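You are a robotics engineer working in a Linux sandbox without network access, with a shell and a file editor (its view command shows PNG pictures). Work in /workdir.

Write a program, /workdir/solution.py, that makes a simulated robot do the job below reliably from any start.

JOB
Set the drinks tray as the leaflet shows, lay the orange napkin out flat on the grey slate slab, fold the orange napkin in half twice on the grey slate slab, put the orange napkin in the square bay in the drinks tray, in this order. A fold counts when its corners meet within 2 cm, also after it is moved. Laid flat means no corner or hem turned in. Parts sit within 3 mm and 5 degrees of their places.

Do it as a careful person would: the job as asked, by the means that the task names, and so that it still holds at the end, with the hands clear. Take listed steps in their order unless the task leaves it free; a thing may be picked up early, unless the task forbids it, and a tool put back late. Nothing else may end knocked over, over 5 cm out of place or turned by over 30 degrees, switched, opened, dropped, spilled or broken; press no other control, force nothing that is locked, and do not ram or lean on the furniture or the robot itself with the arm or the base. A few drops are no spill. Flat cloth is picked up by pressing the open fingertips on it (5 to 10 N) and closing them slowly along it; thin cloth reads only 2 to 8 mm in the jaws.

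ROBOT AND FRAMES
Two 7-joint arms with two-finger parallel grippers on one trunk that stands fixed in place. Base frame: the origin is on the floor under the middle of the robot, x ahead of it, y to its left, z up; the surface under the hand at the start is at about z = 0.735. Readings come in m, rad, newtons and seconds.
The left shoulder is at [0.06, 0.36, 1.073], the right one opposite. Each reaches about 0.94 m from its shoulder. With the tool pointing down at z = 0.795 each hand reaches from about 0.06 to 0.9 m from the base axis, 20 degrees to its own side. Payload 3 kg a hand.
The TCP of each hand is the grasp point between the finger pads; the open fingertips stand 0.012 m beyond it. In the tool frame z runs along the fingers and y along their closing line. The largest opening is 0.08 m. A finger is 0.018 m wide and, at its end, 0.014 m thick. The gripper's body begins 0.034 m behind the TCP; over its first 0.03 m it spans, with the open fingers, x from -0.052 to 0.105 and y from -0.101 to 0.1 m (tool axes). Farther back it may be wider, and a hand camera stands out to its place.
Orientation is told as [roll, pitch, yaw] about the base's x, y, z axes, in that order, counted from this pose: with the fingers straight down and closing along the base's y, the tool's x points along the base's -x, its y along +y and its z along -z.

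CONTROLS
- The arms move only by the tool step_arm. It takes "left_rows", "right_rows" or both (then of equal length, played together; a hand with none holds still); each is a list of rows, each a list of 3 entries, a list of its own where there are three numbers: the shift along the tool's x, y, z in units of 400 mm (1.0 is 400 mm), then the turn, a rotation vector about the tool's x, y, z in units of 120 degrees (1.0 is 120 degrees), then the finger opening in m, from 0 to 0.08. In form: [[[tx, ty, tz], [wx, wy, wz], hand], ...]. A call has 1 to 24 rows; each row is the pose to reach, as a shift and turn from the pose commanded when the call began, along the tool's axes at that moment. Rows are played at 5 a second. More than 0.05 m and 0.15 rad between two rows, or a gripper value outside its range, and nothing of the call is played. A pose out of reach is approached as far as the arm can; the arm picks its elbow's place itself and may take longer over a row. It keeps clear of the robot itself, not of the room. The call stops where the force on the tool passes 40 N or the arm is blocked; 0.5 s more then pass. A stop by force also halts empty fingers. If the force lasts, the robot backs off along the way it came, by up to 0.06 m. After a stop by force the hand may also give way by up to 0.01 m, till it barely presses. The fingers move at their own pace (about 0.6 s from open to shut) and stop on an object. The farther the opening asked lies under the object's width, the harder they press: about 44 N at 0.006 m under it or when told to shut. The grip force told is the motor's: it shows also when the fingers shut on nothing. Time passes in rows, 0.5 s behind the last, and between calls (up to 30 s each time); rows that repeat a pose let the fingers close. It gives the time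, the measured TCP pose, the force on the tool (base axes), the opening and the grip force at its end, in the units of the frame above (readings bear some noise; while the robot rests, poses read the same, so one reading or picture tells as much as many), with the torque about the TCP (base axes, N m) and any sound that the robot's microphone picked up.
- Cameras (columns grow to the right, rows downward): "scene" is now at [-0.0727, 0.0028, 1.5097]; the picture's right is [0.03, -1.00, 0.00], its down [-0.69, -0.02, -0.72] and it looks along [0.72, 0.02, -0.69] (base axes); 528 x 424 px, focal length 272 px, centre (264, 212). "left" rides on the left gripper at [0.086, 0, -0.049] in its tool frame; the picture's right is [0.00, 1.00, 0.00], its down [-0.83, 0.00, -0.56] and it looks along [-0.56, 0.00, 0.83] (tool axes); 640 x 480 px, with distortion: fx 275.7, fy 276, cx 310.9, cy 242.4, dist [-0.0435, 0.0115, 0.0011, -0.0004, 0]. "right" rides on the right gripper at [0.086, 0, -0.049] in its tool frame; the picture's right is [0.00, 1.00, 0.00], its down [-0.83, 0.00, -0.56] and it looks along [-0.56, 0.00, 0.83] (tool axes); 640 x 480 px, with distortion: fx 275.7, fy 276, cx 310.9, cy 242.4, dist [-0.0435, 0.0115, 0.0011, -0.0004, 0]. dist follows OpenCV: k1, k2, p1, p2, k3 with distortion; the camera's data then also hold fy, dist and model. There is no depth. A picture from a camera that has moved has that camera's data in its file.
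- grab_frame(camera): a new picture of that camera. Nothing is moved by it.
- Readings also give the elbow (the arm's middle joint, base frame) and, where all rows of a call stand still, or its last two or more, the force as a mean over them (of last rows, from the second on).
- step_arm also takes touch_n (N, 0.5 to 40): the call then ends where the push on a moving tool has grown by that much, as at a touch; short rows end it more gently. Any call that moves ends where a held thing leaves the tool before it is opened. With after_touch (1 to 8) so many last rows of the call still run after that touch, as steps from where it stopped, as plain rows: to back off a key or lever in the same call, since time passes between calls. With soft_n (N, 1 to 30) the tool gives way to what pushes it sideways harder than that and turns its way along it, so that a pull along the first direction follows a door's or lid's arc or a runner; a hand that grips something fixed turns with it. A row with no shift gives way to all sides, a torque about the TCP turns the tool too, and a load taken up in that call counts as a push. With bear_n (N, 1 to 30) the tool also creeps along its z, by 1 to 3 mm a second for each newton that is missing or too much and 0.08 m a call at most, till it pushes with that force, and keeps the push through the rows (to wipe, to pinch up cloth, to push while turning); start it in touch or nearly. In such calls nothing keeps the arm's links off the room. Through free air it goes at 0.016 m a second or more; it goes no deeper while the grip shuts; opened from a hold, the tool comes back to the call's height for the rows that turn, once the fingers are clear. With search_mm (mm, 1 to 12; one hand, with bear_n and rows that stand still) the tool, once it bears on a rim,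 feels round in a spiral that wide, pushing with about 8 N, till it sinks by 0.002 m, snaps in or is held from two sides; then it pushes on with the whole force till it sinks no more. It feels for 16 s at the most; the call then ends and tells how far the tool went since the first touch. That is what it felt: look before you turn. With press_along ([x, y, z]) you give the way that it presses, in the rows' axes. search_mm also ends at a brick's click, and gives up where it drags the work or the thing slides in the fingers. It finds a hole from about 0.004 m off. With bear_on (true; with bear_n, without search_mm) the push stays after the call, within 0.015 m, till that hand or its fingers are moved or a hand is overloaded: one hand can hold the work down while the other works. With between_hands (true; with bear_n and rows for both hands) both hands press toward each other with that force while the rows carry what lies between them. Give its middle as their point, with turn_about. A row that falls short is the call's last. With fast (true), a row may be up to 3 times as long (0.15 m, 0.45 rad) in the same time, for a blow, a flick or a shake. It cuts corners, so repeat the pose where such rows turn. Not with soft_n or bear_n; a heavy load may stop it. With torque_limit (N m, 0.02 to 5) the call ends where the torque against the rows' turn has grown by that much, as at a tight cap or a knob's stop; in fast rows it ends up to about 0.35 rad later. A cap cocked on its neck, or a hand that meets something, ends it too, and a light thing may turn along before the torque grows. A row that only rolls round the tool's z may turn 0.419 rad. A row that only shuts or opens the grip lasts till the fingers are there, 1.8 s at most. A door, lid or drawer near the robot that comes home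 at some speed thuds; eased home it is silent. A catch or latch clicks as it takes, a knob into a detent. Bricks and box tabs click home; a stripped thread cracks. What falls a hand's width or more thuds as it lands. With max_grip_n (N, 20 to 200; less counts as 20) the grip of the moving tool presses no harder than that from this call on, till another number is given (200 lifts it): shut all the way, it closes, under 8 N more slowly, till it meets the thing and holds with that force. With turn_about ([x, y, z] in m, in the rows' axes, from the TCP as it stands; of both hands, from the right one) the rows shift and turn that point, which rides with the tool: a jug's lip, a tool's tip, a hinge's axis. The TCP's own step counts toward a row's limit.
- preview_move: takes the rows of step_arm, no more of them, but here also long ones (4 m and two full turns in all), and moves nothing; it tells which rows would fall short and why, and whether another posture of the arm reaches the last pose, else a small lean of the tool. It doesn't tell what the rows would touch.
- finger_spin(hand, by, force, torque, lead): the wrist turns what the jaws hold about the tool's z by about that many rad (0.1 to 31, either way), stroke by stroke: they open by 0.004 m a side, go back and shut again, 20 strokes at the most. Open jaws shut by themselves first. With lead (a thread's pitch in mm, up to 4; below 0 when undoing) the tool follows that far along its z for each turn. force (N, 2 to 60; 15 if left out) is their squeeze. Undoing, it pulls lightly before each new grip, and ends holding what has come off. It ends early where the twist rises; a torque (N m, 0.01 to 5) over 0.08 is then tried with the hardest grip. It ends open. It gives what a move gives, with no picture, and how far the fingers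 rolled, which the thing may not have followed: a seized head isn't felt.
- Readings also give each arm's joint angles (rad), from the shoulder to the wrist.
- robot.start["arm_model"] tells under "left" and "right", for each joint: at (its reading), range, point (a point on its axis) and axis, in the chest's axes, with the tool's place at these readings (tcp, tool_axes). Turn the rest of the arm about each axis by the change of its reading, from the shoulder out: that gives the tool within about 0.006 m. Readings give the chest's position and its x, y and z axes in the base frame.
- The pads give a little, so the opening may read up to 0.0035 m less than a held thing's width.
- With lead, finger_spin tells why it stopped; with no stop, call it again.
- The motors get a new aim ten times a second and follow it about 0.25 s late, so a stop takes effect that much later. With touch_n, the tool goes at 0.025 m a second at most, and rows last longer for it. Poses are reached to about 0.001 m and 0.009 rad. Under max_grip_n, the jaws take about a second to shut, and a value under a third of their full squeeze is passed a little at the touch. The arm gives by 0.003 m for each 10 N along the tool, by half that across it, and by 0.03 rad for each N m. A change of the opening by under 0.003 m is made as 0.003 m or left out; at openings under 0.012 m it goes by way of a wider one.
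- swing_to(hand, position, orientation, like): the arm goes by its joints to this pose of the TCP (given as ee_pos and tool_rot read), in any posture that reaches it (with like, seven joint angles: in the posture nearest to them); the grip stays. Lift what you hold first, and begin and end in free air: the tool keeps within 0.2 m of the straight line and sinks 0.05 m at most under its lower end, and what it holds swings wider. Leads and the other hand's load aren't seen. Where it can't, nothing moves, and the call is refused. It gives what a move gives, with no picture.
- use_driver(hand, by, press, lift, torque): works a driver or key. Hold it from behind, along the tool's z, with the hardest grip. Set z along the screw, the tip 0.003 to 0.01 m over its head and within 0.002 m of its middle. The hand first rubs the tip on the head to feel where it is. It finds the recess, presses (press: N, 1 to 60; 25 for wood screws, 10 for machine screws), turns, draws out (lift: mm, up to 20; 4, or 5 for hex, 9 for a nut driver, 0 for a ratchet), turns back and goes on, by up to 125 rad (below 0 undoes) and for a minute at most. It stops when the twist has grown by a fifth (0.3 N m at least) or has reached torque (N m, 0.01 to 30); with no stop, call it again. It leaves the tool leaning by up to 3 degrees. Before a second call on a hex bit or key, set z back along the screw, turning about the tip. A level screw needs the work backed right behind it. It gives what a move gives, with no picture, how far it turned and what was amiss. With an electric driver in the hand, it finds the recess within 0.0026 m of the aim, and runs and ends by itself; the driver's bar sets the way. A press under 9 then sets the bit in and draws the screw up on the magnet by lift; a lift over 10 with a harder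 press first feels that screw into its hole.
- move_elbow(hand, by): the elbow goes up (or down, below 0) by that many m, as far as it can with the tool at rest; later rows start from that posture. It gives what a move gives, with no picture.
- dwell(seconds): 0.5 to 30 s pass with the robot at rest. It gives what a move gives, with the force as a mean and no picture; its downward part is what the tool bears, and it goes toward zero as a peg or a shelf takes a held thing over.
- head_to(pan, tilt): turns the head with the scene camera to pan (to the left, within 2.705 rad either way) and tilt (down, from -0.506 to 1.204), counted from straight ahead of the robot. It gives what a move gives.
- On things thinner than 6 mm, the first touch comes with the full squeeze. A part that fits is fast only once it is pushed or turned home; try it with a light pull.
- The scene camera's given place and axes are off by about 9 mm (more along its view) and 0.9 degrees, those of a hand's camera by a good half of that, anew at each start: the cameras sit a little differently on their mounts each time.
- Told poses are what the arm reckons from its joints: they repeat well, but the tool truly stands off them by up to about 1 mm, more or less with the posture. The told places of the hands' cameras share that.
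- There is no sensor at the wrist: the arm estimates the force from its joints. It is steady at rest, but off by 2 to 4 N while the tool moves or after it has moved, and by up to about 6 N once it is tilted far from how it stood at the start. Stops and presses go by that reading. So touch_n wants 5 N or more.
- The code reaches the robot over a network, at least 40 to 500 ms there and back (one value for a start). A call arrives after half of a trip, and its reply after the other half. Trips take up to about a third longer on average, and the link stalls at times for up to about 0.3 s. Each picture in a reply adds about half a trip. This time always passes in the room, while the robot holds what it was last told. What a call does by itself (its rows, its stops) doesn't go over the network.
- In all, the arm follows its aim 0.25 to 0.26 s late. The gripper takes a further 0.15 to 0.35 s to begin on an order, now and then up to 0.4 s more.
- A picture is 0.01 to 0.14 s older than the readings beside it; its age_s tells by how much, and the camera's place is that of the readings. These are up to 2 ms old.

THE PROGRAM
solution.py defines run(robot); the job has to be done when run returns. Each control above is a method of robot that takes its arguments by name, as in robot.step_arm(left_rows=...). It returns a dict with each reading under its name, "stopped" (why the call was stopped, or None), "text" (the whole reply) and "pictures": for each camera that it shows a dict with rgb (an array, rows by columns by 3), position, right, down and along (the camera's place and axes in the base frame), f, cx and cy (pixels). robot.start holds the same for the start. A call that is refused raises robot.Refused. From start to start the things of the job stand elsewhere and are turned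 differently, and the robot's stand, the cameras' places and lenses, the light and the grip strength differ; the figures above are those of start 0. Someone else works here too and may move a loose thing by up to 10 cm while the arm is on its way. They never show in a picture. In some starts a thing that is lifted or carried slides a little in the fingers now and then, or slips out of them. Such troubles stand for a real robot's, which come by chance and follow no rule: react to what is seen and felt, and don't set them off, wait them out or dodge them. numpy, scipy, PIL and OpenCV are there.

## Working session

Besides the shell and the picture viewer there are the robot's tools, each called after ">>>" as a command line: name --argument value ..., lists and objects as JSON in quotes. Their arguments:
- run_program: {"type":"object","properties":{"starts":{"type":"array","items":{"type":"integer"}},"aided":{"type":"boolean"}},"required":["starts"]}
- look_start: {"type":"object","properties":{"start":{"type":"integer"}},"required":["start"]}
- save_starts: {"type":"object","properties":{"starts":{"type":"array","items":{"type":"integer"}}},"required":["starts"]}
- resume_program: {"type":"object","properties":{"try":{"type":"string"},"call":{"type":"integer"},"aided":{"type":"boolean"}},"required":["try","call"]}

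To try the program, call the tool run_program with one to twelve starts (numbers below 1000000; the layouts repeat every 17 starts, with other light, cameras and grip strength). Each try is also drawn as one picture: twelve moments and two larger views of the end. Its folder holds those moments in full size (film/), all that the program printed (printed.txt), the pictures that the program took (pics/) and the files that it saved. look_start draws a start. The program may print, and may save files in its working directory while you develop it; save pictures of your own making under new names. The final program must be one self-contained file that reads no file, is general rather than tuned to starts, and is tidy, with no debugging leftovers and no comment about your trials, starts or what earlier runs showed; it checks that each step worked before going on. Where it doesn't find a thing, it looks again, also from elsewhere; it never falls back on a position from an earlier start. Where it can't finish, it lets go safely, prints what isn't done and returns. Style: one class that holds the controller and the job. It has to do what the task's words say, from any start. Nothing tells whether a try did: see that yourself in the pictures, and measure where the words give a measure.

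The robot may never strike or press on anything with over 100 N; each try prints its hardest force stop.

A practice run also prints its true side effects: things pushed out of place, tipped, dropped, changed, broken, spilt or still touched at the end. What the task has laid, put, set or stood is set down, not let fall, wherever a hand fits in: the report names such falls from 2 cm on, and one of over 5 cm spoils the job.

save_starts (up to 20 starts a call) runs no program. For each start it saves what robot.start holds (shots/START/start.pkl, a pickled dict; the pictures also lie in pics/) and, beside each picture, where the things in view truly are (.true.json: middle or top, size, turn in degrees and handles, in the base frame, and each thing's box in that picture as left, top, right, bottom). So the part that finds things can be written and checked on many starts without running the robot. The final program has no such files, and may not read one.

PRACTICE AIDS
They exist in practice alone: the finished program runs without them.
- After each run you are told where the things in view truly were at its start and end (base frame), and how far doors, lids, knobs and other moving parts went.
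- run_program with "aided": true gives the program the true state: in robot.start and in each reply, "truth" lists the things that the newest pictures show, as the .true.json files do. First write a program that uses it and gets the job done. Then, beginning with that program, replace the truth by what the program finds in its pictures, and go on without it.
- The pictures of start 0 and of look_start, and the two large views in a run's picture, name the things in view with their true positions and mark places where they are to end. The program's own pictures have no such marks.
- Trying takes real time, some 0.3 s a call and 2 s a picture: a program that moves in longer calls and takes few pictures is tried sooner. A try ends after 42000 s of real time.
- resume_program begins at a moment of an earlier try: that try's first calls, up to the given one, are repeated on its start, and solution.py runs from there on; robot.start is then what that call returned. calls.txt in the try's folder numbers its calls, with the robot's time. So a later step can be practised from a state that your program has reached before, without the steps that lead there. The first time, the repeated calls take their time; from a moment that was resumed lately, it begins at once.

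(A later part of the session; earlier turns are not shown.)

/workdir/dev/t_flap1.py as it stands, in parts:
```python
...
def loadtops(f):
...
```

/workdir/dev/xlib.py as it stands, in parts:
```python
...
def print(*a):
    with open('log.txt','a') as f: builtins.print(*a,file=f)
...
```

View /workdir/v/a.png

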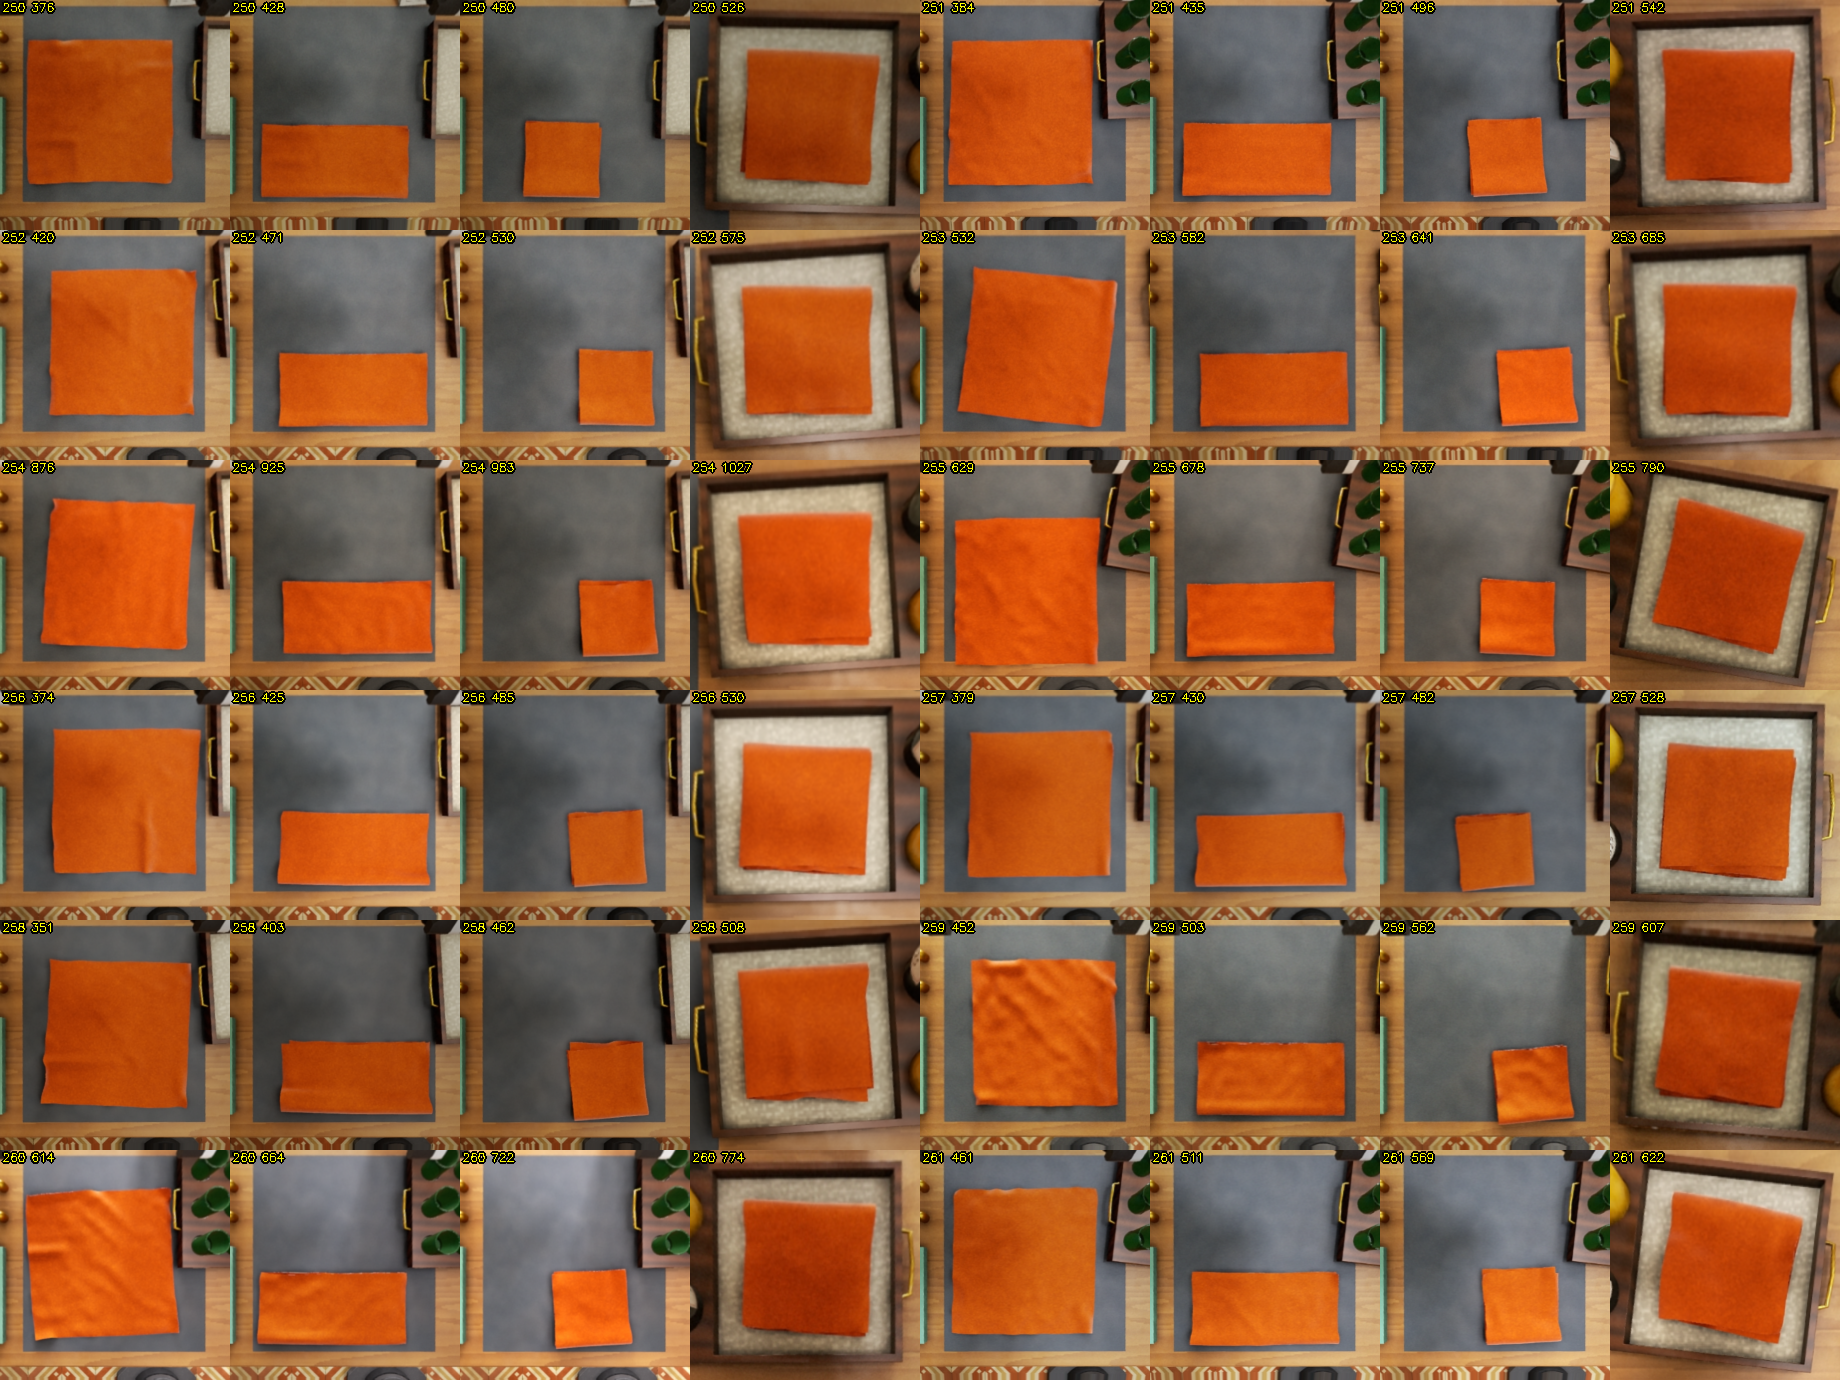

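```bash
cd /workdir; cat > dev/t_hist.py <<'E'
exec(open('/workdir/dev/t_flap1.py').read().split("if __name__")[0])
for f in sorted(glob.glob('/workdir/dev/tops/078*.pk')):
    j,res=loadtops(f); r=os.path.basename(f)[-6:-3]
    print(r,' '.join(f"{v.n}:{'bay' if k=='bay' else format(n.share,'.2f')}"+(f"({min((n.points-j.slab[0]).min(),(j.slab[1]-n.points).min())*1e3:.0f})" if k=='top' and n.share>0.97 else '') for k,v,n,h in res))
E
python3 dev/t_hist.py 2>&1 | cut -c1-330; head -3 runs/078_start254/calls.txt | cut -c1-200; for s in $(seq 250 261); do echo -n "$s: "; grep -ci "left the tool\|held thing\|thud" runs/078_start$s/calls.txt; done | tr '\n' ' '; echo; cat runs/078_start*/calls.txt | sed -E 's/^[0-9]+ [0-9.]+ s //' | sed -E 's/[0-9.]+/N/g' | cut -c1-120 | sort | uniq -c | sort -rn | head -20
```

```text
250 273:0.47 332:1.04(15) 348:1.00(14) 354:1.01(14) 369:1.02(15) 376:1.03(8) 428:0.54 436:0.53 443:0.48 480:0.29 491:0.28 498:0.23 518:bay 520:bay 526:bay
251 368:1.01(11) 384:1.02(9) 435:0.53 444:0.53 451:0.53 458:0.48 496:0.29 510:0.28 517:0.23 535:bay 537:bay 542:bay
252 347:0.30 404:1.03(14) 420:1.04(17) 471:0.54 479:0.53 487:0.53 494:0.48 530:0.28 541:0.28 549:0.23 568:bay 570:bay 575:bay
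253 370:1.02(13) 386:1.03(17) 437:0.55 442:0.55 516:1.05(15) 532:1.05(12) 582:0.54 591:0.54 598:0.54 605:0.49 641:0.29 652:0.28 659:0.23 678:bay 680:bay 685:bay
254 390:1.02(13) 406:1.02(19) 457:0.54 462:0.54 624:1.03(7) 640:1.03(21) 690:0.54 695:0.54 751:1.01(-2) 759:1.03(-2) 774:1.04(6) 779:1.04(5) 793:1.04(6) 799:1.04(9) 836:1.04(6) 841:1.05(7) 856:1.05(5) 861:1.05(4) 876:1.05(19) 925:0.54 934:0.54 941:0.54 948:0.49 983:0.28 994:0.28 1001:0.23 1022:bay 1027:bay
255 561:1.03(7) 577:1.04(-23) 584:1.04(-17) 591:1.04(1) 599:1.04(-12) 603:1.04(-12) 610:1.04(6) 617:0.98(-26) 621:0.97(-26) 629:1.04(-4) 678:0.54 687:0.54 695:0.54 702:0.50 737:0.28 751:0.28 758:0.28 765:0.24 783:bay 785:bay 790:bay
256 278:0.31 345:1.03(21) 361:0.99(19) 369:1.03(17) 374:1.03(11) 425:0.54 434:0.53 441:0.53 449:0.48 485:0.28 496:0.28 503:0.23 522:bay 524:bay 530:bay
257 363:1.02(19) 379:1.03(28) 430:0.54 439:0.53 446:0.48 482:0.28 496:0.28 503:0.23 521:bay 523:bay 528:bay
258 335:1.03(17) 351:1.03(26) 403:0.54 411:0.53 419:0.53 426:0.47 462:0.29 474:0.29 481:0.23 500:bay 502:bay 508:bay
259 354:0.98(-3) 369:1.01(17) 376:1.02(14) 391:1.02(18) 399:1.02(17) 437:1.05(18) 452:1.05(14) 503:0.54 511:0.54 519:0.54 526:0.49 562:0.28 573:0.28 580:0.23 599:bay 601:bay 607:bay
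260 431:1.05(6) 513:0.99(26) 515:0.99(27) 529:0.98(-9) 539:0.99(-11) 553:1.03(-7) 563:1.03(-8) 598:1.04(7) 614:1.05(5) 664:0.53 672:0.54 679:0.53 686:0.49 722:0.29 735:0.28 742:0.28 750:0.23 767:bay 769:bay 774:bay
261 406:1.00(23) 408:1.00(23) 423:1.02(-0) 430:1.02(16) 445:1.03(21) 461:1.03(15) 511:0.54 519:0.54 526:0.53 533:0.48 569:0.28 583:0.28 590:0.28 597:0.24 615:bay 617:bay 622:bay
1 4.5 s step_arm
2 9.9 s step_arm
3 10.1 s grab_frame
250: 0 251: 0 252: 0 253: 0 254: 0 255: 0 256: 0 257: 0 258: 0 259: 0 260: 0 261: 0 
   5226 step_arm
   1571 grab_frame
    245 swing_to
```

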